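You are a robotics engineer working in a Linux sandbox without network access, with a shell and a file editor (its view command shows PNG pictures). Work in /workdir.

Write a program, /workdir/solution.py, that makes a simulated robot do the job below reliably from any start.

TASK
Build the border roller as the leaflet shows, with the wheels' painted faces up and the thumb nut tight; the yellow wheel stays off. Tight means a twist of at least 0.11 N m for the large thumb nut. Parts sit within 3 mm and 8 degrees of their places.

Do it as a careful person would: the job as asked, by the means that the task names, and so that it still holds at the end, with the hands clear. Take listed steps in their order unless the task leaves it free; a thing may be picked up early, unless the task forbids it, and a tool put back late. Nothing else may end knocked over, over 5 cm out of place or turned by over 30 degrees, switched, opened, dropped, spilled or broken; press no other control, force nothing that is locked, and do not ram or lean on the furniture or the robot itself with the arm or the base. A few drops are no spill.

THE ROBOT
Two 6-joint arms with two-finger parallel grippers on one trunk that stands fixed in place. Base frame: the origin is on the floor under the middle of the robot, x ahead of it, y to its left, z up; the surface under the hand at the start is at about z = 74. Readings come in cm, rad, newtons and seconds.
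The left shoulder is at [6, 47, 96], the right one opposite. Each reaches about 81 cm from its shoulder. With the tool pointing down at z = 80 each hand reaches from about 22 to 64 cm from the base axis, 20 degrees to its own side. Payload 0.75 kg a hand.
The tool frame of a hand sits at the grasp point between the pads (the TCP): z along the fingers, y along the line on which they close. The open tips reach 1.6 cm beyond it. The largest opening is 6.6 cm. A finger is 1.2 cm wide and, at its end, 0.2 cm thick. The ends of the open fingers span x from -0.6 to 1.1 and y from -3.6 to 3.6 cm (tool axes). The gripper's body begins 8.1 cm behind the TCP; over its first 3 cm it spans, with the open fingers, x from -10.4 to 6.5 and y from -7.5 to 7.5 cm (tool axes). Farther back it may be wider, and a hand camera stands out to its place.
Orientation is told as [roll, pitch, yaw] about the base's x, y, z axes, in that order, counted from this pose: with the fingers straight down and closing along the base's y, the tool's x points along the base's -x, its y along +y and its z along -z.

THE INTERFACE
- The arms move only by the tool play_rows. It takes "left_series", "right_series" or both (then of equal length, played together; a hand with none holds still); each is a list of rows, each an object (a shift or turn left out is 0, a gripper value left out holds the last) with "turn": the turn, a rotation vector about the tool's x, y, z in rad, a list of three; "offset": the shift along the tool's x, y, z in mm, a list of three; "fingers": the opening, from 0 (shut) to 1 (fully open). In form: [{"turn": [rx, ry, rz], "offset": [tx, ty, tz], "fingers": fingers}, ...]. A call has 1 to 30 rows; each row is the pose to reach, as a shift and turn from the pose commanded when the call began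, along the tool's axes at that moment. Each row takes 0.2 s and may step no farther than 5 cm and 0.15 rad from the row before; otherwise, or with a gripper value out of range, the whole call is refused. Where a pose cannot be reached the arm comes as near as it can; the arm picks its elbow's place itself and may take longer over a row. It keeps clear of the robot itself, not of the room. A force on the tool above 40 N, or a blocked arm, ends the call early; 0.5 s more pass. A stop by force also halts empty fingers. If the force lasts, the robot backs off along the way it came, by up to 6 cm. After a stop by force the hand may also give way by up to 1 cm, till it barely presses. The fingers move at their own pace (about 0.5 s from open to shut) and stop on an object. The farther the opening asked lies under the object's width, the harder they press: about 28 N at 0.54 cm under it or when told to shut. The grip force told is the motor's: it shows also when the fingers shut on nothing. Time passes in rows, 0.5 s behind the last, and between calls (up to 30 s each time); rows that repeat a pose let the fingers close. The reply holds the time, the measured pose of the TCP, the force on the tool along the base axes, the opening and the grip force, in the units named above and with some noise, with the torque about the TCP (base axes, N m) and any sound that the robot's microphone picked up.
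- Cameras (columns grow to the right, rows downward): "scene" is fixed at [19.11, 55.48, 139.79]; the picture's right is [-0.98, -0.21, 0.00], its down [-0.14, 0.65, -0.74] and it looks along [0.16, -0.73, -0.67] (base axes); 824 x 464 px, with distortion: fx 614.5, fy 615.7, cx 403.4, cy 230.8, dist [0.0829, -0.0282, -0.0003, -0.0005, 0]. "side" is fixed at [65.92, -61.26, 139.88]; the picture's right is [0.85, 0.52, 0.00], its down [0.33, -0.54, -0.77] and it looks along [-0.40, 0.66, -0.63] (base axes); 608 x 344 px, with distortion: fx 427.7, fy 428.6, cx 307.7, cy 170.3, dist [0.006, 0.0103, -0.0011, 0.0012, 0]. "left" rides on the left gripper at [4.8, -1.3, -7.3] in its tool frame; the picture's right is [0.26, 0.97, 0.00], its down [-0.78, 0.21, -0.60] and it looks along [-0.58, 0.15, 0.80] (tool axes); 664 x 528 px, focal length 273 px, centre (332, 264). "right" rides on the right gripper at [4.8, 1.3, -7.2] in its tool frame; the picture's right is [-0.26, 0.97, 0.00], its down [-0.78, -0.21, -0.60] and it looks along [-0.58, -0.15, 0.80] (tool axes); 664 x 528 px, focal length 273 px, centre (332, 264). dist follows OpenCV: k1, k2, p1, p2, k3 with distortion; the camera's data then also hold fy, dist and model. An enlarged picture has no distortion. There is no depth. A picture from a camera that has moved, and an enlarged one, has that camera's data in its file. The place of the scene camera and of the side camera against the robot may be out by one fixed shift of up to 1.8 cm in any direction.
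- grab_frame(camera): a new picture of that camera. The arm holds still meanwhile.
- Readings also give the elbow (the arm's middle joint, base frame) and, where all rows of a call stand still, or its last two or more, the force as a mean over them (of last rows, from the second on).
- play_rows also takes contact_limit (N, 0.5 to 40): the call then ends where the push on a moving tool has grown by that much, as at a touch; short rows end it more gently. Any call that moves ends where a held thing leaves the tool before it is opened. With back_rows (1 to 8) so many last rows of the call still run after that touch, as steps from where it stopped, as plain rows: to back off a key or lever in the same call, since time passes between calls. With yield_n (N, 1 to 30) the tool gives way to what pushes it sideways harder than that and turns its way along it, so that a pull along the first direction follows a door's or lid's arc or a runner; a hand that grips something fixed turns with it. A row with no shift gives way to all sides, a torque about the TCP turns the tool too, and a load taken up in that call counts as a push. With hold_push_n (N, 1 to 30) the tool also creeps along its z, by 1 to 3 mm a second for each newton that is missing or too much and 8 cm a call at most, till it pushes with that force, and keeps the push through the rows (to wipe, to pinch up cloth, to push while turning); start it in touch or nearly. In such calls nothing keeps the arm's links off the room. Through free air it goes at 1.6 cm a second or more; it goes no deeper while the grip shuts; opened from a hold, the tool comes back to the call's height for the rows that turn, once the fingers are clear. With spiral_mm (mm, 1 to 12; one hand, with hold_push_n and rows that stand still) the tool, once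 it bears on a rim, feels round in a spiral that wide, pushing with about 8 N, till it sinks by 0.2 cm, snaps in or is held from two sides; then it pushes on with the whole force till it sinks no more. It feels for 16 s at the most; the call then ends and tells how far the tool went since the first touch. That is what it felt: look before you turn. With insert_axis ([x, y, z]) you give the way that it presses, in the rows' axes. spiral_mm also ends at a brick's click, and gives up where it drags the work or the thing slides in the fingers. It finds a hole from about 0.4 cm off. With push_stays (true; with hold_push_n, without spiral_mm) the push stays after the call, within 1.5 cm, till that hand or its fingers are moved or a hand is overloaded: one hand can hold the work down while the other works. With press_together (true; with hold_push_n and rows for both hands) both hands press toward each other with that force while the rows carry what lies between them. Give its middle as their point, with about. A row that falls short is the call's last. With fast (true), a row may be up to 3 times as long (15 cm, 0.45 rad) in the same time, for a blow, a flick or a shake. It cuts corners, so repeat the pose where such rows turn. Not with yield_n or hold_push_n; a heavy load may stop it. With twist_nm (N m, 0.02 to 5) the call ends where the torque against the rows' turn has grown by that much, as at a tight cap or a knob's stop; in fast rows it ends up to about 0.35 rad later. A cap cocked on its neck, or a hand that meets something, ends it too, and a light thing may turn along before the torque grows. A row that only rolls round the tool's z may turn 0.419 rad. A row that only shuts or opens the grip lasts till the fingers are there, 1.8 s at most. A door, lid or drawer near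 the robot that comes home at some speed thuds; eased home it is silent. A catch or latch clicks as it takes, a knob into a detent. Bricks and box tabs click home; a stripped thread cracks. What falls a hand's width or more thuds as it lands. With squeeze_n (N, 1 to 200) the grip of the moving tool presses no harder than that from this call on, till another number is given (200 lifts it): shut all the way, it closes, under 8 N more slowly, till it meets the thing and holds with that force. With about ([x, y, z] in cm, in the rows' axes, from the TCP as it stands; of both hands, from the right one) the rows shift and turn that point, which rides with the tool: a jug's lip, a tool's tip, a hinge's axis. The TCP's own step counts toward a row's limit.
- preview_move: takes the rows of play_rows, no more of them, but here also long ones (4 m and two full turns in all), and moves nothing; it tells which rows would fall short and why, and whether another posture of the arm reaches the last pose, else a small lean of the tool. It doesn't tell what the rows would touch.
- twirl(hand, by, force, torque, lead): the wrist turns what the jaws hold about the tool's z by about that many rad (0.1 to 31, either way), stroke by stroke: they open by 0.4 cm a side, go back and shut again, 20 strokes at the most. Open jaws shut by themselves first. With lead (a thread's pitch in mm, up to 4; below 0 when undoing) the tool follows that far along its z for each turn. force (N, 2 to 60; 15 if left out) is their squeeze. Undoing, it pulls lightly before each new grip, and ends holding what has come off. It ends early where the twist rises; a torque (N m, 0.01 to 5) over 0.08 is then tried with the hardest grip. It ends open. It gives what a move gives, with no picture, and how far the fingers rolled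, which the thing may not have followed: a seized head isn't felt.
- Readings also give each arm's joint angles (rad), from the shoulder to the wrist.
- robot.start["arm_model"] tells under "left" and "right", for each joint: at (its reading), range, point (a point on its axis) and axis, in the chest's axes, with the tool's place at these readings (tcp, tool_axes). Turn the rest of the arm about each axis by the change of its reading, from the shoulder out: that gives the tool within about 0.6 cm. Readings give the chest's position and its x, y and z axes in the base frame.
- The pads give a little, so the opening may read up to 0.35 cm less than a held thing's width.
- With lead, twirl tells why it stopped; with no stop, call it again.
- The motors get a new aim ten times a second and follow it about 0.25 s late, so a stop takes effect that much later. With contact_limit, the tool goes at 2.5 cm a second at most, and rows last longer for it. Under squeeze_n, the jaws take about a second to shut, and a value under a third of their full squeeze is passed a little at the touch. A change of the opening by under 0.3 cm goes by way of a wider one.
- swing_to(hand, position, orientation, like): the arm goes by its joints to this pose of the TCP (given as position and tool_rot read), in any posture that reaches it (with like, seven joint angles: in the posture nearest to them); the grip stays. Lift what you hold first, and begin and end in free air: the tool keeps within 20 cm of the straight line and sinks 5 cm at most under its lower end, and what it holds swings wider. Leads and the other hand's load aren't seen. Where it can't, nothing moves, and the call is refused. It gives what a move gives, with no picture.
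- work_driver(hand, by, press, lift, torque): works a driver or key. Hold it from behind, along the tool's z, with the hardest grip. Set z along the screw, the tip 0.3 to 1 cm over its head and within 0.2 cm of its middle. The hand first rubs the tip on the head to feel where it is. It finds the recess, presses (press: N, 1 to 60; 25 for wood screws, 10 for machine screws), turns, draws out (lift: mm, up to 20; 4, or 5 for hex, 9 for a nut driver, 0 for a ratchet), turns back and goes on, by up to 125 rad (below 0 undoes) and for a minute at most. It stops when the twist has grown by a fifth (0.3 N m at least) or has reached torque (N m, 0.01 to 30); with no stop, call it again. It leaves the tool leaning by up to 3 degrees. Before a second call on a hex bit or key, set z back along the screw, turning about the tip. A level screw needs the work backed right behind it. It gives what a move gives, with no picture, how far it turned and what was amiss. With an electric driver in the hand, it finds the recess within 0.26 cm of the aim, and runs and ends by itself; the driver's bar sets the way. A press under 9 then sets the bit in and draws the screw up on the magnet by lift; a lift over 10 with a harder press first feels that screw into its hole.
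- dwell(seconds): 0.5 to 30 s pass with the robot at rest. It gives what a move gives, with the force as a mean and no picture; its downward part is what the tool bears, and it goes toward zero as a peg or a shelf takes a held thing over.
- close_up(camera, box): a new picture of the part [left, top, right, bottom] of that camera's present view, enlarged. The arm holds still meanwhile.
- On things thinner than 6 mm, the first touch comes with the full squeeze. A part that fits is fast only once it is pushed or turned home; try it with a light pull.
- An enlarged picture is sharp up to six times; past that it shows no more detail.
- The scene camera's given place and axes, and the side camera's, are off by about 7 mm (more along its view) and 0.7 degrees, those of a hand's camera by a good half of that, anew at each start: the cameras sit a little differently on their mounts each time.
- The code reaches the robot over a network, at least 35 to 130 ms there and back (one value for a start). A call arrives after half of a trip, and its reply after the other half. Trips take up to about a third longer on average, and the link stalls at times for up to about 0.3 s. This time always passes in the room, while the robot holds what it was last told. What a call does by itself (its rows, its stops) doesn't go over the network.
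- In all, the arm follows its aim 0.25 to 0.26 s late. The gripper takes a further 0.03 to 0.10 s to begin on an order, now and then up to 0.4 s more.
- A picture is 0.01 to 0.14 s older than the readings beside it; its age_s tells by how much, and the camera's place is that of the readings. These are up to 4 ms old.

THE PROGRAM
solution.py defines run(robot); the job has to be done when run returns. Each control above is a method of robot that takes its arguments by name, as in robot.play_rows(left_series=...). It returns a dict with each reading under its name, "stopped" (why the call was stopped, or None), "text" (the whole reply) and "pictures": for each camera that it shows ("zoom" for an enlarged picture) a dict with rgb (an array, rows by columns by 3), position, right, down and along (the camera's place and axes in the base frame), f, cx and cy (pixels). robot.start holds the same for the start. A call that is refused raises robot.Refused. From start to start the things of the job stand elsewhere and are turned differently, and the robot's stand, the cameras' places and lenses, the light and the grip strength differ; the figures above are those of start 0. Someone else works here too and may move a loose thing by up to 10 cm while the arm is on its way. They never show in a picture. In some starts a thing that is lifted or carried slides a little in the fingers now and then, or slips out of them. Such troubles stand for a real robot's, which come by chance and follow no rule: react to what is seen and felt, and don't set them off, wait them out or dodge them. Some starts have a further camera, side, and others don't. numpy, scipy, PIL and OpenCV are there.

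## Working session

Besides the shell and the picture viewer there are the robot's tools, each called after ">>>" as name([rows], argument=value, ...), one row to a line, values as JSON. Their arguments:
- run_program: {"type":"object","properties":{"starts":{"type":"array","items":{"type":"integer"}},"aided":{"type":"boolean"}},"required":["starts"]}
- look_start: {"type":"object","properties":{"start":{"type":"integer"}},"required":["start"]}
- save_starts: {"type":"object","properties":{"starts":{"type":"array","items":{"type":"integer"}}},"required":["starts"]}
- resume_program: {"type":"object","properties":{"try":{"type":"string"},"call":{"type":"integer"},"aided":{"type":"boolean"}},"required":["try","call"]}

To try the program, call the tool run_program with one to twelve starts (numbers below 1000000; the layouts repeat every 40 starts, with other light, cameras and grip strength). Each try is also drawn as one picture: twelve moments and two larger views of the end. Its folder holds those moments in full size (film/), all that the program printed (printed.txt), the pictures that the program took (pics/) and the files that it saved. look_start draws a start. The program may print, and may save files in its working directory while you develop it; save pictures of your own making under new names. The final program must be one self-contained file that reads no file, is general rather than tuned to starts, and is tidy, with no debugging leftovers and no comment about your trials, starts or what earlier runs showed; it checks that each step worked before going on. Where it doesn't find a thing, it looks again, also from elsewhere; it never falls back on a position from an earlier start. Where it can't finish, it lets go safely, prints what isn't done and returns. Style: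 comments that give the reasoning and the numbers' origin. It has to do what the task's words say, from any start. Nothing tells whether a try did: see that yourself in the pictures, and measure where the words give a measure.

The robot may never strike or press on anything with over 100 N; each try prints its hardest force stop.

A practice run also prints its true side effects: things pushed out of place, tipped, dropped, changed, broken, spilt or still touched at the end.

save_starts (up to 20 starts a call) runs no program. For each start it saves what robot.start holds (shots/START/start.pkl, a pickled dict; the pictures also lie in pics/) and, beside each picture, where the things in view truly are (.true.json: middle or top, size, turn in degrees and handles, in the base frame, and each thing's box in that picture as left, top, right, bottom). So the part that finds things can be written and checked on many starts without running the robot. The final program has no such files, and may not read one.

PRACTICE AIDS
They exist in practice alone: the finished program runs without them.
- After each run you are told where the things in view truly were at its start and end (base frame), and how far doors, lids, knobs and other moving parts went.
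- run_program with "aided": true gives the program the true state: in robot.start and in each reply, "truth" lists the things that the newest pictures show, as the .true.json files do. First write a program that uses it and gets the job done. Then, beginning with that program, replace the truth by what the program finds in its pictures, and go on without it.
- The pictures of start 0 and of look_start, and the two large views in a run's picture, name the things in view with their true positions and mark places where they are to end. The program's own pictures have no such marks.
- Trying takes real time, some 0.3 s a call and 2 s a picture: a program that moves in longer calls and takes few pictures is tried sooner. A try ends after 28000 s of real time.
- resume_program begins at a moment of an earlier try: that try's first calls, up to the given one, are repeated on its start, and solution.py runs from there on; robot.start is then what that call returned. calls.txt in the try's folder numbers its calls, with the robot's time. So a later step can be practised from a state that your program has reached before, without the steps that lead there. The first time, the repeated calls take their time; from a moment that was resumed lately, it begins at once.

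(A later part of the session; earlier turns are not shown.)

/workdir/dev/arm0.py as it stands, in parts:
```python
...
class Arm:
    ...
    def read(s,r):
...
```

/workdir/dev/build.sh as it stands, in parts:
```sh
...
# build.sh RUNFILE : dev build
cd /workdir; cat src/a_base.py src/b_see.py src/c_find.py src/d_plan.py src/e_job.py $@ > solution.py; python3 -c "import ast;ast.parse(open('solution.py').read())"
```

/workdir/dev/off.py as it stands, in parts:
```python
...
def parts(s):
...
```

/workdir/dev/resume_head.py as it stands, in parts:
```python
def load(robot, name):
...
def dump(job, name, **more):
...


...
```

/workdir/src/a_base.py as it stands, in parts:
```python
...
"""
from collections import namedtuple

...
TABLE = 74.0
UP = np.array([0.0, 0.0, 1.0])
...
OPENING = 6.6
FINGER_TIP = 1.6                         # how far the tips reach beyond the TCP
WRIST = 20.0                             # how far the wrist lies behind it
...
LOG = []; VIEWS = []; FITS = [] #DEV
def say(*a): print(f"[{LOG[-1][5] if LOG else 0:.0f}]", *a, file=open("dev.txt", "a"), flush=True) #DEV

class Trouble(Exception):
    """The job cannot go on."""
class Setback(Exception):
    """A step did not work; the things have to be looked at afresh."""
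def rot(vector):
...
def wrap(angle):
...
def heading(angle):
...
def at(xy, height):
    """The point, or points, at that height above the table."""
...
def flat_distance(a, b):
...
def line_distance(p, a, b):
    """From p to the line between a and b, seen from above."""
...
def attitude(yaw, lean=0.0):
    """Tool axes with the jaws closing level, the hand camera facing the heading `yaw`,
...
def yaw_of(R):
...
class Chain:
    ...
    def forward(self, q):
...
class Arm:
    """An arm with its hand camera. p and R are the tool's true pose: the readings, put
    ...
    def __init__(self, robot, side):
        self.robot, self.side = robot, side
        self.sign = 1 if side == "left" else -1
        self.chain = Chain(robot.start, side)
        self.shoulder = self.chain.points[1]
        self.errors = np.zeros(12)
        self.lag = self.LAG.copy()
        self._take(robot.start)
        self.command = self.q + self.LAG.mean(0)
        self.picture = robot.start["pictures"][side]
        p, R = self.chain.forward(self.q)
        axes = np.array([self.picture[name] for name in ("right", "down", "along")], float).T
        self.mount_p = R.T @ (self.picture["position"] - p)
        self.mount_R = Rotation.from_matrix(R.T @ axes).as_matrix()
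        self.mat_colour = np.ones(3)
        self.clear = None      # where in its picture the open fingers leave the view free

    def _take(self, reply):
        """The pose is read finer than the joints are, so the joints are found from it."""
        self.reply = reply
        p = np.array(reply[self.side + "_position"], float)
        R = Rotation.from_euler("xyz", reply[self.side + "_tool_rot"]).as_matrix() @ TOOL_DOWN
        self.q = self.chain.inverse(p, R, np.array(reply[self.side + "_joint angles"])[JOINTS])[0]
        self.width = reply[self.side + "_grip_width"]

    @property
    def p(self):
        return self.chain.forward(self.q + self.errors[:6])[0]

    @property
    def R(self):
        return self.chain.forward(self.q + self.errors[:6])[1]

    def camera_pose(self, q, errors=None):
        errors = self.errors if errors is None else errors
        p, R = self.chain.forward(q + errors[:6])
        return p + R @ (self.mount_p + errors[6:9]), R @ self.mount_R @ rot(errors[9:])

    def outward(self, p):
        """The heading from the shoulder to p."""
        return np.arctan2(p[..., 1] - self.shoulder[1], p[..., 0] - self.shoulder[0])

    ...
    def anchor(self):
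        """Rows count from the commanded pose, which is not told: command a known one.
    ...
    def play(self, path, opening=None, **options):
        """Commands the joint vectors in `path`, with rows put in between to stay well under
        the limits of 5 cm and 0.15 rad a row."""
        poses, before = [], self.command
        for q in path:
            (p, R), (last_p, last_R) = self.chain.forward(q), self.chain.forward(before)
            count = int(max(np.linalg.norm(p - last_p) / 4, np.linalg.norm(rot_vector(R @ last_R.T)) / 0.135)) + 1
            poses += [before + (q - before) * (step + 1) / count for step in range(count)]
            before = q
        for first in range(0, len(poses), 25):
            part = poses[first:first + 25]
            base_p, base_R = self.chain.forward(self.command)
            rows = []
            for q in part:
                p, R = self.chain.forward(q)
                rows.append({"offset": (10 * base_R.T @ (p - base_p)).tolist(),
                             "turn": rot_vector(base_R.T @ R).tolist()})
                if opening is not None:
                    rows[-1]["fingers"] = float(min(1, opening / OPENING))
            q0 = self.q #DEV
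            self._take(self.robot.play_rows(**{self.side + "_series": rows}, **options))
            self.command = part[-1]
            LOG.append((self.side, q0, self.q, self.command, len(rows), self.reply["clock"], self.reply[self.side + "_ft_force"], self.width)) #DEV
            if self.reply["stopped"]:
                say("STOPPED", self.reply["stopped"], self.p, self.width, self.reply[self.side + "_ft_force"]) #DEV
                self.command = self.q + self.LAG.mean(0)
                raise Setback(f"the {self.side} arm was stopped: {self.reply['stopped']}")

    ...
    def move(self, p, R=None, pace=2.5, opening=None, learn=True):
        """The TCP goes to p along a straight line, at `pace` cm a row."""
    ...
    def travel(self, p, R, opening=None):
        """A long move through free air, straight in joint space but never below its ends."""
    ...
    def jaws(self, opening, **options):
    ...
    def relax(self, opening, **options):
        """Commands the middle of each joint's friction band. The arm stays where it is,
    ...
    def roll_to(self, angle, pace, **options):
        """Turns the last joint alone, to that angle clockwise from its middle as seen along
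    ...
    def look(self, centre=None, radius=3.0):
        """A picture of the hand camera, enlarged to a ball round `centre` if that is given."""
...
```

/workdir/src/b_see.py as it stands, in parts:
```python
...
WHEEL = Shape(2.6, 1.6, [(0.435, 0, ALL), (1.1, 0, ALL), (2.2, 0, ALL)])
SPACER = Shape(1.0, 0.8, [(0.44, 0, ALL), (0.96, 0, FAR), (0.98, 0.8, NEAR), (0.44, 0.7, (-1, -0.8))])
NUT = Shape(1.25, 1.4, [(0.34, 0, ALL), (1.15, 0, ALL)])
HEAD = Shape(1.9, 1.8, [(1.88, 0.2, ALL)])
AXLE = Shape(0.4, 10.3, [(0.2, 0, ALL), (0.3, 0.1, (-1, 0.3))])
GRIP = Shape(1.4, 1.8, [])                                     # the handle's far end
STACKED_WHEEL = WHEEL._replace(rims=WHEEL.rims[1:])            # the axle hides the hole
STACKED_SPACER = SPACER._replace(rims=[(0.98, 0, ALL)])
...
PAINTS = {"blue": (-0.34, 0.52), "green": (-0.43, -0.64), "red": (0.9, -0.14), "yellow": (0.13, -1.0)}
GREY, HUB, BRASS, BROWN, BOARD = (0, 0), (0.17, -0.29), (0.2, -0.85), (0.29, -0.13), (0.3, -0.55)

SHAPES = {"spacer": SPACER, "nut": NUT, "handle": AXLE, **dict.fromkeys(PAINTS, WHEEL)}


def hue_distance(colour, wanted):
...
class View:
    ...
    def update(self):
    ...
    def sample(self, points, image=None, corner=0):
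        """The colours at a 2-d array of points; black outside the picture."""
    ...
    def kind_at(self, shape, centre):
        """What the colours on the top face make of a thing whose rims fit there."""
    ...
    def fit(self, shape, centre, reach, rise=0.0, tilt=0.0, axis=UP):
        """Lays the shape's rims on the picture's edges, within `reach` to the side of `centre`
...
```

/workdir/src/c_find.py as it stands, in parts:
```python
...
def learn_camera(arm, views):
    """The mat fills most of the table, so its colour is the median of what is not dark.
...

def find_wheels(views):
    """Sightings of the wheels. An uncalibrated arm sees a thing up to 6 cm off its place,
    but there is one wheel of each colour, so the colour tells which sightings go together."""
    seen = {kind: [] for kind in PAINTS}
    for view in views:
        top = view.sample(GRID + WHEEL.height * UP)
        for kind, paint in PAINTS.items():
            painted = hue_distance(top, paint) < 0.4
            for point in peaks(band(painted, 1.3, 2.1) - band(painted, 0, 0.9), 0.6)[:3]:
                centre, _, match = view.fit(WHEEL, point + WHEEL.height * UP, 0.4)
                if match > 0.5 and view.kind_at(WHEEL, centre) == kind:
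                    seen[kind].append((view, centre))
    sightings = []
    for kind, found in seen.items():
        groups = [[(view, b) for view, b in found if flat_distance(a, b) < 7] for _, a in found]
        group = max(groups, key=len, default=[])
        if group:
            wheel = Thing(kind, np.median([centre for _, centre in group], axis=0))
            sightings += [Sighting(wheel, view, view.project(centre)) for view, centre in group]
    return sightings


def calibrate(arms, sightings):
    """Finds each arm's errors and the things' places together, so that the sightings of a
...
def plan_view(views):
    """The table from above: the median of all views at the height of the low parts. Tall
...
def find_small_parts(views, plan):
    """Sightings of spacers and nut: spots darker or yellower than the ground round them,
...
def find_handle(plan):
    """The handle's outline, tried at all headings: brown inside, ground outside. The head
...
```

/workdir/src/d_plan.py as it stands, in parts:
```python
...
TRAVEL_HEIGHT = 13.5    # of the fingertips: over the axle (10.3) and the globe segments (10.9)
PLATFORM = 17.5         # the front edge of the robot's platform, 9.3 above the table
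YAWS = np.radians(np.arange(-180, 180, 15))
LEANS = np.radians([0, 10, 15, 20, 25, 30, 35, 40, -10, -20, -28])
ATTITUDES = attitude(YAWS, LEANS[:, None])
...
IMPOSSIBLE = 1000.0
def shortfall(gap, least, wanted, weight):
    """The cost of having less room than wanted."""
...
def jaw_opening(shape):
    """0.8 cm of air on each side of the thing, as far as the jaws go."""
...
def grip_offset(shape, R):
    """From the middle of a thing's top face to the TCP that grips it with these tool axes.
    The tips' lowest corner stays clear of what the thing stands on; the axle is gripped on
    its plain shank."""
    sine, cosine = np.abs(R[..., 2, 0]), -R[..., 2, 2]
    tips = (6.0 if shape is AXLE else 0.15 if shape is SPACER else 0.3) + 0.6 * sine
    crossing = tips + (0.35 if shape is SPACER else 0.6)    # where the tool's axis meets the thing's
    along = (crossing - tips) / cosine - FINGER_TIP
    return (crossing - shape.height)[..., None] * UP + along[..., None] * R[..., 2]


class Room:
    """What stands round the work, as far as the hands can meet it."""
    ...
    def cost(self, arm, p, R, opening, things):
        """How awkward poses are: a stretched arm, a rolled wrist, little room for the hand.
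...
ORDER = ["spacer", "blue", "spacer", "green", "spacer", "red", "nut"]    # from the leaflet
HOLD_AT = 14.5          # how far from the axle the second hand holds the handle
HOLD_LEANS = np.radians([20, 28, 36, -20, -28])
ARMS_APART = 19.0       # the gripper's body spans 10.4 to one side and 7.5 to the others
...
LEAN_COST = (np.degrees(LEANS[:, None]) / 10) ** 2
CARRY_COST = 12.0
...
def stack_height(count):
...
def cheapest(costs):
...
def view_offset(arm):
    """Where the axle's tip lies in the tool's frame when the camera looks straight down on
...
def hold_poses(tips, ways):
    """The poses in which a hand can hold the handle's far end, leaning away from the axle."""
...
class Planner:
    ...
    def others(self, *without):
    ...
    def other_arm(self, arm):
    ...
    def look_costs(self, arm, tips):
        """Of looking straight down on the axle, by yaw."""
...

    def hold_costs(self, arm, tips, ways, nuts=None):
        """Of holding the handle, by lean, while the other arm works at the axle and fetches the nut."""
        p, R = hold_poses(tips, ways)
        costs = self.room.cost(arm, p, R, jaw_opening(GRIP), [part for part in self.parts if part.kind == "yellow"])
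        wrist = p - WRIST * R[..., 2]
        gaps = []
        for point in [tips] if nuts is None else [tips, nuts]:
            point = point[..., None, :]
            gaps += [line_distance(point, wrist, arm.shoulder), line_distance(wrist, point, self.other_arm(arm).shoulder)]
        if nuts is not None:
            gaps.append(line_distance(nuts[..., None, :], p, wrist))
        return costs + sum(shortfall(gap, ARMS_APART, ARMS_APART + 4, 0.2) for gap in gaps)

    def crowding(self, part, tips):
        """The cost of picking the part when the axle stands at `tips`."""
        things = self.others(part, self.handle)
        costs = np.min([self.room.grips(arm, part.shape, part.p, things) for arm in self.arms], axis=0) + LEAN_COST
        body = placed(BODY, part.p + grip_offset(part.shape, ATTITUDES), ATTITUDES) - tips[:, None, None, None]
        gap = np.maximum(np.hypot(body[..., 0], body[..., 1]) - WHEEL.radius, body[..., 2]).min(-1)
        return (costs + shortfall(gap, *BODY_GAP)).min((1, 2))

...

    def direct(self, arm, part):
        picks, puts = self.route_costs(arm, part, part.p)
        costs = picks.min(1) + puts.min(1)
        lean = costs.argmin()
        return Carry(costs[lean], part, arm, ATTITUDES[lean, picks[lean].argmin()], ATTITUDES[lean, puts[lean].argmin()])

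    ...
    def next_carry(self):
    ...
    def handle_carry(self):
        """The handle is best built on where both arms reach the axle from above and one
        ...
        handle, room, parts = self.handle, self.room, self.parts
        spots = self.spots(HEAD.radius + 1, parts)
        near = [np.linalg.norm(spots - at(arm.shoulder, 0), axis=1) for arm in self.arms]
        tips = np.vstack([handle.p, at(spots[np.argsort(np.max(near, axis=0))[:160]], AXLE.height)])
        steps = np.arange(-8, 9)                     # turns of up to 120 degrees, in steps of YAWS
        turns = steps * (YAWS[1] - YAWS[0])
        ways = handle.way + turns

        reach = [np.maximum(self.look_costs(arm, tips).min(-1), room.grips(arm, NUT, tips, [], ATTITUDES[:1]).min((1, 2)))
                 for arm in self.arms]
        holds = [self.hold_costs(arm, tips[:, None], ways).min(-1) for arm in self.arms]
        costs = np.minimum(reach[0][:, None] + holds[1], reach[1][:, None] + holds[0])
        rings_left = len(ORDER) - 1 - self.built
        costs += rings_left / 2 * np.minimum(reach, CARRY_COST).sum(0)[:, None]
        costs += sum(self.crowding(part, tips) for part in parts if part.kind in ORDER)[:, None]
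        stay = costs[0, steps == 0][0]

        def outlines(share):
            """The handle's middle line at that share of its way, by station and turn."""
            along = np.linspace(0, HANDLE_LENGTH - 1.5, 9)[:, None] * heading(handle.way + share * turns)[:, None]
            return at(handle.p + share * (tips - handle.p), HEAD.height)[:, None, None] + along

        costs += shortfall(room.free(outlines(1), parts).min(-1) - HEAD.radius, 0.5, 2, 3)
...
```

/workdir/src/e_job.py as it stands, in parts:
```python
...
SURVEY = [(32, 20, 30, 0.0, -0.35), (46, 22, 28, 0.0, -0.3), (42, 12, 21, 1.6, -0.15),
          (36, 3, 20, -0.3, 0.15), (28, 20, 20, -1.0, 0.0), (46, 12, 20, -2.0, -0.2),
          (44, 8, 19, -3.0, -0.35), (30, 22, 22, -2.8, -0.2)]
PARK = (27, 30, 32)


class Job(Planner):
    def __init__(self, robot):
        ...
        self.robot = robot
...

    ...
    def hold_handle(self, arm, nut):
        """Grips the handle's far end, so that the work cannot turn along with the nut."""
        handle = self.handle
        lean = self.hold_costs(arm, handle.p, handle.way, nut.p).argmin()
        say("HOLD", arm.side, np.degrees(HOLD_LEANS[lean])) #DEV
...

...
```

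```bash
cd /workdir; python3 - <<'E'
a=open('src/a_base.py').read()
a=a.replace('''        q0 = self.q #DEV
        self._take(self.robot.play_rows(**{self.side + "_series": rows}, **options))
        r = self.reply;''','''        before = self.q
        self._take(self.robot.play_rows(**{self.side + "_series": rows}, **options))
        q0 = before; r = self.reply;''')
a=a.replace('''            self.command = self.q
            return False
''','''            # A stop makes the pose measured at that moment the command; the arm sags only after it.
            self.command = np.r_[before[:5], self.q[5]]
            return False
''')
a=a.replace('''                self.command = self.q + self.LAG.mean(0)
                raise Setback''','''                self.command = self.q
                raise Setback''')
a=a.replace('''    @property
    def R(self):
        return self.chain.forward(self.q + self.errors[:6])[1]
''','''    @property
    def R(self):
        return self.chain.forward(self.q + self.errors[:6])[1]

    @property
    def twist(self):
        """The torque against a clockwise turn of the upright tool, in N m."""
        return self.reply[self.side + "_moment"][2]
''')
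open('src/a_base.py','w').write(a)

b=open('src/b_see.py').read()
b=b.replace('''SHAPES = {"spacer": SPACER, "nut": NUT, "handle": AXLE, **dict.fromkeys(PAINTS, WHEEL)}
''','''SHAPES = {"spacer": SPACER, "nut": NUT, "handle": AXLE, **dict.fromkeys(PAINTS, WHEEL)}
STACKED = {"spacer": STACKED_SPACER, "nut": NUT, **dict.fromkeys(PAINTS, STACKED_WHEEL)}
''')
open('src/b_see.py','w').write(b)

d=open('src/d_plan.py').read()
old=d[d.index('    def hold_costs'):d.index('    def crowding')]
d=d.replace(old,'''    def reach_costs(self, arm, tips):
        """Of working on the axle's tip with the tool upright."""
        grips = self.room.grips(arm, NUT, tips, [], ATTITUDES[:1])[..., 0, :]
        return np.maximum(self.look_costs(arm, tips), grips).min(-1)

    def hold_costs(self, arm, tips, ways):
        """Of holding the handle, by lean, while the other arm works at the axle."""
        p, R = hold_poses(tips, ways)
        costs = self.room.cost(arm, p, R, jaw_opening(GRIP), [part for part in self.parts if part.kind not in ORDER])
        wrist, tips = p - WRIST * R[..., 2], tips[..., None, :]
        gaps = line_distance(tips, wrist, arm.shoulder), line_distance(wrist, tips, self.other_arm(arm).shoulder)
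        return costs + shortfall(np.minimum(*gaps), ARMS_APART, ARMS_APART + 4, 0.2)

    def screw_costs(self, tips, ways):
        """Of tightening the nut with the left and with the right arm."""
        return np.array([self.reach_costs(arm, tips) + self.hold_costs(self.other_arm(arm), tips, ways).min(-1)
                         for arm in self.arms])

''')
old=d[d.index('        handle = self.handle\n        leans = 1'):d.index('    def direct')]
d=d.replace(old,'''        picks = self.room.grips(arm, part.shape, tops, self.others(part))
        seat = at(self.handle.p, stack_height(self.built + 1))
        puts = self.room.grips(arm, part.shape, seat, self.others(part, self.handle))
        return picks + LEAN_COST, np.maximum(puts, self.look_costs(arm, self.handle.p)) + LEAN_COST

''')
old=d[d.index('        reach = [np.maximum(self.look_costs'):d.index('        costs += sum(self.crowding')]
d=d.replace(old,'''        # About half of the parts need a relay for each arm that does not reach the axle.
        costs = self.screw_costs(tips[:, None], ways).min(0)
        for arm in self.arms:
            costs += (len(ORDER) - self.built) / 2 * np.minimum(self.reach_costs(arm, tips), CARRY_COST)[:, None]
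''')
open('src/d_plan.py','w').write(d)

e=open('src/e_job.py').read()
head=e[:e.index('class Job')]
body='''# The nut drops 0.45 cm over the tip before the thread begins, and runs down 0.6 cm more at
# 1 mm a turn. The wrist rolls 3.05 rad either way, so eight strokes do.
NUT_LEAD_IN = 0.45
NUT_SEATED = stack_height(len(ORDER)) + 0.1    # its top; it bears on the axle's shoulder
STROKE = 2.6
# The twist read includes about 0.05 N m of the wrist's friction and as much of noise, so
# these readings leave a margin over the 0.11 N m asked. The fingers slip at about 0.35.
TWIST_AIM, TWIST_ENOUGH = 0.28, 0.22

Load = namedtuple("Load", "arm thing hold R")    # a thing in the hand, and how it was picked


class Job(Planner):
    def __init__(self, robot):
        super().__init__([Arm(robot, "left"), Arm(robot, "right")])
        self.robot = robot
        self.busy = list(self.arms)     # the arms that are not parked
        self.holder = None              # the arm that holds the handle
        self.load = None
        self.sightings = []
        self.surveys = 0
        self.tight = False

    # ---- getting about

    def rise(self, arm):
        lack = TABLE + TRAVEL_HEIGHT + FINGER_TIP - arm.p[2]
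        if lack > 1:
            arm.move(arm.p + lack * UP)

    def park(self, arm):
        self.rise(arm)
        p = at((PARK[0], arm.sign * PARK[1]), PARK[2])
        arm.travel(p, attitude(arm.outward(p)))
        self.busy.remove(arm)

    def go_over(self, arm, p, R, opening=None):
        """Brings the hand over p at the travel height, or to p if that is higher."""
        other = self.other_arm(arm)
        if other in self.busy and other is not self.holder:
            self.park(other)
        if arm not in self.busy:
            self.busy.append(arm)
        self.rise(arm)
        arm.travel(at(p, max(p[2] - TABLE, TRAVEL_HEIGHT + FINGER_TIP)), R, opening)

    # ---- looking

    def survey(self):
        """Looks the table over with both hands, calibrates them and finds the things. The
        poses shift from one survey to the next."""
        views, shift = [], self.surveys % 3
        self.surveys += 1
        for arm in self.arms:
            for x, y, height, yaw, lean in SURVEY:
                p = at((x - 2 * shift, arm.sign * (y + 3 * shift)), height + 2 * shift)
                self.go_over(arm, p, attitude(arm.sign * (yaw + 0.2 * shift), lean), OPENING)
                views.append(arm.look())
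            if arm.clear is None:
                learn_camera(arm, views[-len(SURVEY):])
        pickle.dump((self.robot.start, [(v.arm.side, v.q, dict(rgb=v.raw, f=v.f, cx=v.middle[0], cy=v.middle[1])) for v in views]), open(f"survey{self.surveys}.pkl", "wb")) #DEV
        loose = [kind for kind in PAINTS if kind not in ORDER[:self.built]]
        seen = []
        for find in (lambda: find_wheels(views, loose), lambda: find_small_parts(views, plan_view(views))):
            new = find()
            self.sightings = calibrate(self.arms, self.sightings + new)
            seen += [s for s in new if any(s is kept for kept in self.sightings)]
            for view in views:
                view.update()
        plan = plan_view(views)
        handle = find_handle(plan)
        if handle is None:
            raise Setback("the handle is not to be seen")
        self.handle = handle
        self.parts = [part for part in dict.fromkeys(s.thing for s in seen)
                      if flat_distance(part.p, handle.p) > HEAD.radius]
        self.room = self.room or Room(plan, self.others())
        say("survey", [(t.kind, t.p[:2].round(1).tolist()) for t in self.others()], np.degrees(self.handle.way).round(), find_handle.score, round(calibrate.rms, 2), [round(float(v), 1) for v in vars(self.room).values()]) #DEV
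        for a in self.arms: say("  errors", a.errors[:6] * 57.3, a.errors[6:9] * 10, a.errors[9:] * 57.3) #DEV

    def missing(self):
        """The parts still to go on that were not found on the table."""
        return list((Counter(ORDER[self.built:]) - Counter(part.kind for part in self.parts)).elements())

    def take_stock(self):
        """Surveys, twice if a part does not show. One that is missing may have got onto the axle."""
        for _ in range(2):
            self.survey()
            if self.surveys > 1 and self.built < len(ORDER) and ORDER[self.built] in self.missing():
                costs = np.array([self.look_costs(arm, self.handle.p) for arm in self.arms])
                side, yaw = cheapest(costs)
                if costs.min() < IMPOSSIBLE and self.next_is_on(self.arms[side], ATTITUDES[0, yaw]):
                    self.built += 1
            if not self.missing():
                break

    def find_part(self, arm, part, reach):
        """Looks whether the part is still within `reach` of its place, and notes where."""
        view = arm.look(part.p, part.shape.radius + reach + 0.5)
        centre, _, match = view.fit(part.shape, part.p, reach)
        say("  find", part.kind, 10 * (centre - part.p)[:2], round(match, 2), view.kind_at(part.shape, centre)) #DEV
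        if match < 0.4 or view.kind_at(part.shape, centre) != part.kind:
            raise Setback(f"the {part.kind} part is not where it was")
        part.p = centre

    def find_work(self, view, reach):
        """Finds the handle by the widest face that shows from above: the last wheel's, or
        else the handle's head."""
        count = self.built // 2 * 2
        expected = at(self.handle.p, stack_height(count))
        centre, _, match = view.fit(STACKED_WHEEL if count else HEAD, expected, reach)
        say("  work", 10 * (centre - expected)[:2], round(match, 2)) #DEV
        if match < 0.3:
            raise Setback("the handle is not where it was")
        self.handle.p = at(centre, AXLE.height)

    def look_down(self, arm, R):
        """A view straight down the axle, with the tool upright at the yaw of R."""
        R = attitude(yaw_of(R))
        p = self.handle.p - R @ view_offset(arm)
        self.go_over(arm, p + UP, R)
        arm.move(p, R)
        return arm.look(self.handle.p, 3.0)

    def find_tip(self, arm, R):
        """The axle's tip is small, so the work under it is found first."""
        view = self.look_down(arm, R)
        self.find_work(view, 1.5)
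        tip, _, match = view.fit(AXLE, self.handle.p, 0.3)
        say("  tip", 10 * (tip - self.handle.p)[:2], round(match, 2)) #DEV
        if match < 0.3:
            raise Setback("the axle's tip is not to be seen")
        self.handle.p = tip

    def next_is_on(self, arm, R):
        """Whether the next part sits round the axle at its height, a wheel with its paint up.
        From above, the height shows only in the size, to about 0.3 cm."""
        kind = ORDER[self.built]
        expected = at(self.handle.p, NUT_SEATED + 0.4 if kind == "nut" else stack_height(self.built + 1))
        view = self.look_down(arm, R)
        centre, _, match = view.fit(STACKED[kind], expected, 0.8, 0.6)
        say("  on?", kind, 10 * (centre - expected), round(match, 2), view.kind_at(SHAPES[kind], centre)) #DEV
        return match > 0.4 and view.kind_at(SHAPES[kind], centre) == kind

    def find_in_hand(self, arm, shape, expected):
        """The middle of the held part's top face and its axis, in the tool's frame."""
        centre, axis = arm.p + arm.R @ expected[0], arm.R @ expected[1]
        view = arm.look(centre, shape.radius + 0.9)
        centre, axis, match = view.fit(shape, centre, 0.7, 0.6, 0.3, axis)
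        found = arm.R.T @ (centre - arm.p), arm.R.T @ axis
        say("  in hand", 10 * (found[0] - expected[0]), 57.3 * (found[1] - expected[1]), round(match, 2), "at", found[0], "w", arm.width) #DEV
        if match < 0.5:
            raise Setback("the part does not sit well in the fingers")
        self.load = self.load._replace(hold=found)
        return found

    def find_way(self, arm):
        """Looks across the handle's far end, 2.8 cm wide, for its heading."""
        step = np.radians(0.5)
        turns = step * np.arange(-40, 41)
        points = at(self.handle.p, 1.2) + np.linspace(12, 16, 9)[:, None, None] * heading(self.handle.way + turns)
        brown = np.median(hue_distance(arm.look().sample(points), BROWN), axis=0) < 0.2
        say("  way", "".join(".#"[int(b)] for b in brown), np.degrees(turns[brown].mean())) #DEV
        if not 2 < step * brown.sum() * HOLD_AT < 4:
            raise Setback("the handle's far end is not where it was")
        self.handle.way += turns[brown].mean()

    def find_nut(self, arm, expected):
        """The middle of the nut's top, on the axle."""
        top, _, match = arm.look(expected, 2.2).fit(NUT, expected, 0.6, 0.6)
        say("  nut", 10 * (top - at(self.handle.p, NUT_SEATED)), round(match, 2)) #DEV
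        if match < 0.5:
            raise Setback("the nut is not on the axle")
        return top

    # ---- handling

    def close_on(self, arm, shape, p, R):
        """Comes down to p in ever shorter steps, each of which corrects the last, and grips."""
        for height in (1.8, 0.7, 0.0):
            arm.move(p + height * UP, R)
        arm.jaws(0)
        say("  closed", arm.width, 10 * (arm.p - p)) #DEV
        if abs(arm.width - 2 * shape.radius + 0.15) > 0.45:
            raise Setback("the fingers did not close on the part")

    def pick(self, arm, thing, R):
        """Grips the thing. Returns its hold: its top's middle and its axis in the tool's frame."""
        say("PICK", thing.kind, thing.p[:2], arm.side, np.degrees(yaw_of(R)).round(), np.degrees(np.arcsin(-R[2, 0])).round()) #DEV
        shape, offset = thing.shape, grip_offset(thing.shape, R)
        self.go_over(arm, thing.p + offset, R, jaw_opening(shape))
        if thing is self.handle:
            self.find_work(arm.look(at(thing.p, stack_height(self.built)), 5.0), 2.0)
            arm.move(thing.p + offset + 5.5 * UP, R)
            self.find_work(arm.look(at(thing.p, stack_height(self.built)), 3.5), 0.8)
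        else:
            self.find_part(arm, thing, 2.0)
            arm.move(thing.p + offset + 3.5 * UP, R)
            self.find_part(arm, thing, 0.8)
        self.close_on(arm, shape, thing.p + offset, R)
        self.load = Load(arm, thing, (arm.R.T @ (thing.p - arm.p), arm.R.T @ UP), R)
        return self.load.hold

    def upright(self, hold, R):
        """The tool axes nearest to R with which the held part stands upright."""
        return rot(np.cross(R @ hold[1], UP)) @ R

    def bring(self, arm, hold, top, R, **options):
        """Moves the held thing's top to that point. Returns how far it is off."""
        arm.move(top - R @ hold[0], R, **options)
        return arm.p + arm.R @ hold[0] - top

    def let_go(self, arm):
        self.load = None
        arm.jaws(arm.width + 1.8)
        self.rise(arm)

    def set_down(self, spot, R):
        """Sets the load down. The handle travels just high enough to clear the parts."""
        arm, thing, hold, _ = self.load
        top = at(spot, thing.shape.height)
        if thing is self.handle:
            self.bring(arm, hold, at(arm.p + arm.R @ hold[0], AXLE.height + 3), arm.R, pace=1.0)
            self.bring(arm, hold, top + 3 * UP, R, pace=1.5)
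        else:
            self.go_over(arm, top - R @ hold[0], R)
        R = self.upright(hold, R)
        for height in (2.0, 0.8, -0.1):
            miss = self.bring(arm, hold, top + height * UP, R, learn=height > 0)
        say("  set down", 10 * miss) #DEV
        thing.p = at(top + miss, thing.shape.height)
        self.let_go(arm)

    def shift(self, carry):
        """Takes the handle or a part to another spot on the table."""
        say("SHIFT to", carry.spot[:2], np.degrees(wrap(yaw_of(carry.put_R) - yaw_of(carry.pick_R))).round(), "cost", round(carry.cost)) #DEV
        hold = self.pick(carry.arm, carry.thing, carry.pick_R)
        if carry.thing is not self.handle:
            self.rise(carry.arm)
            self.find_in_hand(carry.arm, carry.thing.shape, hold)
        self.set_down(carry.spot, carry.put_R)
        carry.thing.way += yaw_of(carry.put_R) - yaw_of(carry.pick_R)

    def enter(self, R):
        """Brings the load's hole over the axle's tip and lowers it. Returns the tool's axes
        if it went on, and None if it came to rest on the tip."""
        arm, part, hold, _ = self.load
        self.find_tip(arm, R)
        entry = self.handle.p + part.shape.height * UP
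        self.bring(arm, hold, entry + 2.2 * UP, self.upright(hold, R))
        hold = self.find_in_hand(arm, part.shape, hold)
        R = self.upright(hold, R)
        for height in (1.3, 0.8, 0.4):
            miss = self.bring(arm, hold, entry + height * UP, R)
        say("  aimed", 10 * miss) #DEV
        for depth in (0.0, 0.3, 0.6) if part.kind == "nut" else (0.5, 1.0):
            miss = self.bring(arm, hold, entry - depth * UP, R, pace=0.5, learn=False)
            say("    depth", depth, 10 * miss, arm.reply[arm.side + "_ft_force"]) #DEV
        # A part that rests on the tip holds the hand up, or else gives way in the fingers.
        hold = self.find_in_hand(arm, part.shape, hold)
        sunk = entry[2] - (arm.p + arm.R @ hold[0])[2]
        say("    sunk", round(10 * sunk, 1)) #DEV
        return R if sunk > (NUT_LEAD_IN if part.kind == "nut" else depth) / 2 else None

    def thread(self, carry):
        """Puts a part on the axle: a ring down to the stack, the nut down to the thread."""
        say("THREAD cost", round(carry.cost), np.degrees(yaw_of(carry.put_R)).round()) #DEV
        arm, part = carry.arm, carry.thing
        hold = self.pick(arm, part, carry.pick_R)
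        self.rise(arm)
        self.find_in_hand(arm, part.shape, hold)
        for _ in range(3):
            R = self.enter(carry.put_R)
            if R is not None:
                break
        else:
            raise Setback(f"the {part.kind} part does not go over the axle")
        hold, self.load = self.load.hold, None      # the axle holds it now
        if part.kind != "nut":
            seat = at(self.handle.p, stack_height(self.built + 1) + 0.2)
            for depth, pace in ((1.8, 0.5), (2.6, 0.5), (AXLE.height, 1.5)):
                top = np.maximum(self.handle.p + (part.shape.height - depth) * UP, seat)
                miss = self.bring(arm, hold, top, R, pace=pace, learn=False)
                say("    down", 10 * miss) #DEV
                if miss[2] > 0.7 or top[2] == seat[2]:
                    break
        self.let_go(arm)
        self.parts.remove(part)
        if not self.next_is_on(arm, R):
            raise Setback(f"the {part.kind} part is not on the axle")
        self.built += 1

    def hold_handle(self, arm):
        """Grips the handle's far end, so that the work cannot turn along with the nut."""
        handle = self.handle
        lean = self.hold_costs(arm, handle.p, handle.way).argmin()
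        say("HOLD", arm.side, np.degrees(HOLD_LEANS[lean])) #DEV
        p, R = (values[lean] for values in hold_poses(handle.p, handle.way))
        self.go_over(arm, p, R, OPENING)
        self.find_way(arm)
        p, R = (values[lean] for values in hold_poses(handle.p, handle.way))
        arm.move(p + 4 * UP, R)
        self.close_on(arm, GRIP, p, R)
        arm.relax(0)
        self.holder = arm

    def grip_nut(self, arm, top, squeeze):
        """Rolls the open fingers back and grips the nut afresh, their tips 0.9 cm under its
        top and so clear of the wheel. Returns where its top is."""
        arm.relax(jaw_opening(NUT))
        arm.roll_to(-STROKE, 0.4)
        top = self.find_nut(arm, top)
        p = top + (FINGER_TIP - 0.9) * UP
        for _ in range(3):
            if np.linalg.norm(arm.p - p) > 0.17:
                arm.move(p, attitude(yaw_of(arm.R)))
                say("   moved", 10 * (arm.p - p)) #DEV
        arm.relax(0, squeeze_n=squeeze)
        if abs(arm.width - 2 * NUT.radius + 0.15) > 0.3:
            raise Setback("the fingers did not close on the nut")
        return top

    def tighten(self, arm):
        """Turns the gripped nut in small steps. Returns the greatest twist read twice running."""
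        twists = [0.0, 0.0]
        for step in range(1, 25):
            arm.roll_to(-STROKE + 0.03 * step, 0.1)
            twists.append(arm.twist)
            if min(twists[-2:]) > TWIST_AIM or max(twists) > TWIST_AIM + 0.1 or sum(t > TWIST_ENOUGH for t in twists) > 5:
                break
        return max(map(min, twists, twists[1:]))

    def screw(self):
        """Runs the nut down with a light grip until the twist rises, then tightens it."""
        costs = self.screw_costs(self.handle.p, self.handle.way)
        if costs.min() >= IMPOSSIBLE:
            raise Trouble("the handle lies where it cannot be held while the nut is turned")
        arm = self.arms[costs.argmin()]
        say("SCREW", arm.side, costs) #DEV
        self.hold_handle(self.other_arm(arm))
        top = at(self.handle.p, NUT_SEATED + 0.4)
        R = attitude(arm.outward(top))
        self.go_over(arm, top, R, jaw_opening(NUT))
        top = self.find_nut(arm, top)
        for height in (2.5, 1.0, 0.3):
            arm.move(top + (FINGER_TIP - 0.9 + height) * UP, R)
        resists, last = False, top
        for _ in range(16):
            top = self.grip_nut(arm, top, 200 if resists else 12)
            if resists:
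                if top[2] - TABLE > NUT_SEATED + 0.4:
                    raise Trouble("the nut binds before it is down")
                twist = self.tighten(arm)
                say("  TWIST", twist) #DEV
                if twist > TWIST_ENOUGH:
                    self.tight = True
                    return
                resists = False
                continue
            if top[2] > last[2] - 0.03 and top[2] - TABLE > NUT_SEATED + 0.3:
                # The thread has not taken yet: bear on it with a few newtons.
                arm.move(arm.p - 0.15 * UP, learn=False)
            last = top
            resists = not arm.roll_to(STROKE, 0.3, twist_nm=0.1)
        raise Setback("the nut does not come tight")

    def free_hands(self):
        """Puts a load back where it was picked, lets go of all else, and gets the hands into free air."""
        if self.load and self.load.arm.width > 0.3:
            self.set_down(self.load.thing.p, self.load.R)
        self.load = None
        for arm in sorted(self.busy, key=lambda arm: arm is self.holder):
            arm.jaws(arm.width + 1.8, squeeze_n=200)
            self.rise(arm)
            arm.anchor()
            if self.holder:
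                self.park(arm)
        self.holder = None

    def build(self):
        """From wherever the work stands to its end."""
        self.take_stock()
        if stack_height(self.built) < AXLE_GRIP:
            for _ in range(3):
                carry = self.handle_carry()
                if carry is None:
                    break
                self.shift(carry)
        relays = 0
        while self.built < len(ORDER):
            if not any(part.kind == ORDER[self.built] for part in self.parts):
                raise Setback(f"the {ORDER[self.built]} part is not to be seen")
            carry = self.next_carry()
            if carry.cost >= IMPOSSIBLE or relays > 2:
                raise Trouble(f"the {carry.thing.kind} part cannot be brought to the axle")
            if carry.spot is None:
                self.thread(carry)
                relays = 0
            else:
                self.shift(carry)
                relays += 1
        self.screw()


def run(robot):
    job = Job(robot)
    for _ in range(ATTEMPTS):
        try:
            job.free_hands()
            job.build()
            break
        except (Setback, robot.Refused) as setback:
            print(f"Looking again: {setback}.")
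            say("SETBACK", setback) #DEV
        except Trouble as trouble:
            print(f"Giving up: {trouble}.")
            say("TROUBLE", trouble) #DEV
            break
    for _ in range(3):
        try:
            job.free_hands()
            for arm in list(job.busy):
                job.park(arm)
            break
        except (Setback, Trouble, robot.Refused) as setback:
            print(f"While clearing the hands: {setback}.")
    if job.tight:
        print("The roller is built and its nut is tight.")
    else:
        print("Not done:", ", ".join([f"putting on the {kind} part" for kind in ORDER[job.built:]] + ["tightening the nut"]) + ".")
'''
head=head.replace('PARK = (27, 30, 32)\n','PARK = (27, 30, 32)\nATTEMPTS = 8\n').rstrip()+'\n\n'
open('src/e_job.py','w').write(head+body)
d=open('src/d_plan.py').read()
d=d.replace('tips = (6.0 if shape is AXLE','tips = (AXLE_GRIP if shape is AXLE').replace('YAWS = np.radians','AXLE_GRIP = 6.0         # the height at which the handle is gripped by its axle\nYAWS = np.radians')
open('src/d_plan.py','w').write(d)
a=open('src/a_base.py').read()
a=a.replace('from collections import namedtuple','from collections import Counter, namedtuple')
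a=a.replace('''        q0 = before; r = self.reply;''','''        q0 = before; r = self.reply;''')
open('src/a_base.py','w').write(a)
c=open('src/c_find.py').read()
c=c.replace('def find_wheels(views):','def find_wheels(views, kinds):').replace('seen = {kind: [] for kind in PAINTS}','seen = {kind: [] for kind in kinds}').replace('''        for kind, paint in PAINTS.items():
            painted = hue_distance(top, paint) < 0.4''','''        for kind in kinds:
            painted = hue_distance(top, PAINTS[kind]) < 0.4''')
open('src/c_find.py','w').write(c)
E
grep -n "q0 = before" src/a_base.py | cut -c1-60; grep -n "q0 = before" src/a_base.py | grep -c DEV
cat > dev/run1.py <<'E'


_run = run
def run(robot):
    try:
        _run(robot)
    finally:
        pickle.dump((LOG, VIEWS, FITS), open("log.pkl", "wb"))
E
dev/build.sh dev/run1.py; cd dev;  (python3 t14.py 27 0 38 > a.txt &  python3 t14.py 31 9 35 37 > b.txt; wait); cat a.txt b.txt
```

```text
283:        q0 = before; r = self.reply; say(f"   roll t={r[
1
27 n=8 h=[34.  4.] 89 MOVE(1089>34) l-45/0 to [22.  2.] 44 stay(21) sp:r-0(1) bl:r0(1) sp:l10(2) gr:r0(0) sp:l15(7) re:l-10(5) nu:r10(10) 4s
0 n=8 h=[37. -3.] -156 MOVE(2139>35) r15/0 to [32.  0.] -66 stay(20) sp:r10(3) bl:l10(3) sp:r-10(3) gr:r0(1) sp:r-20(9) re:l0(3) nu:l10(7) 4s
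38 n=8 h=[41. 18.] -90 stay(51) sp:l10(4) bl:l15(6) sp>r0(13) sp:l0(0) gr>r-10(15) gr:l0(0) sp>r0(13) sp:l0(0) re:l-10(5) nu:l0(0) 30s
31 n=8 h=[35. -2.] -101 MOVE(1075>43) r60/0 to [34.  0.] -101 stay(30) sp:r0(2) bl:l-10(3) sp:r10(7) gr:l0(1) sp:l-0(7) re:l0(1) nu:l15(9) 4s
9 n=8 h=[57. 12.] 178 MOVE(1674>65) l-15/20 to [34.  0.] 58 stay(39) sp:l0(1) bl:l0(1) sp:l0(1) gr:r-28(31) sp:l20(10) re:l10(3) nu:l0(1) 11s
35 n=8 h=[57. -4.] 80 MOVE(2332>76) r75/35 to [32. -2.] -40 stay(30) sp:r0(0) bl:l10(12) sp:r0(0) gr:r0(1) sp:r0(0) re:l20(14) nu:r-10(4) 10s
37 n=8 h=[53. 15.] -145 MOVE(112>69) l-60/10 to [46. 12.] -85 stay(54) sp:l0(0) bl:l0(1) sp:l0(0) gr:l20(10) sp:l20(10) re:l10(3) nu:l-10(4) 3s
```

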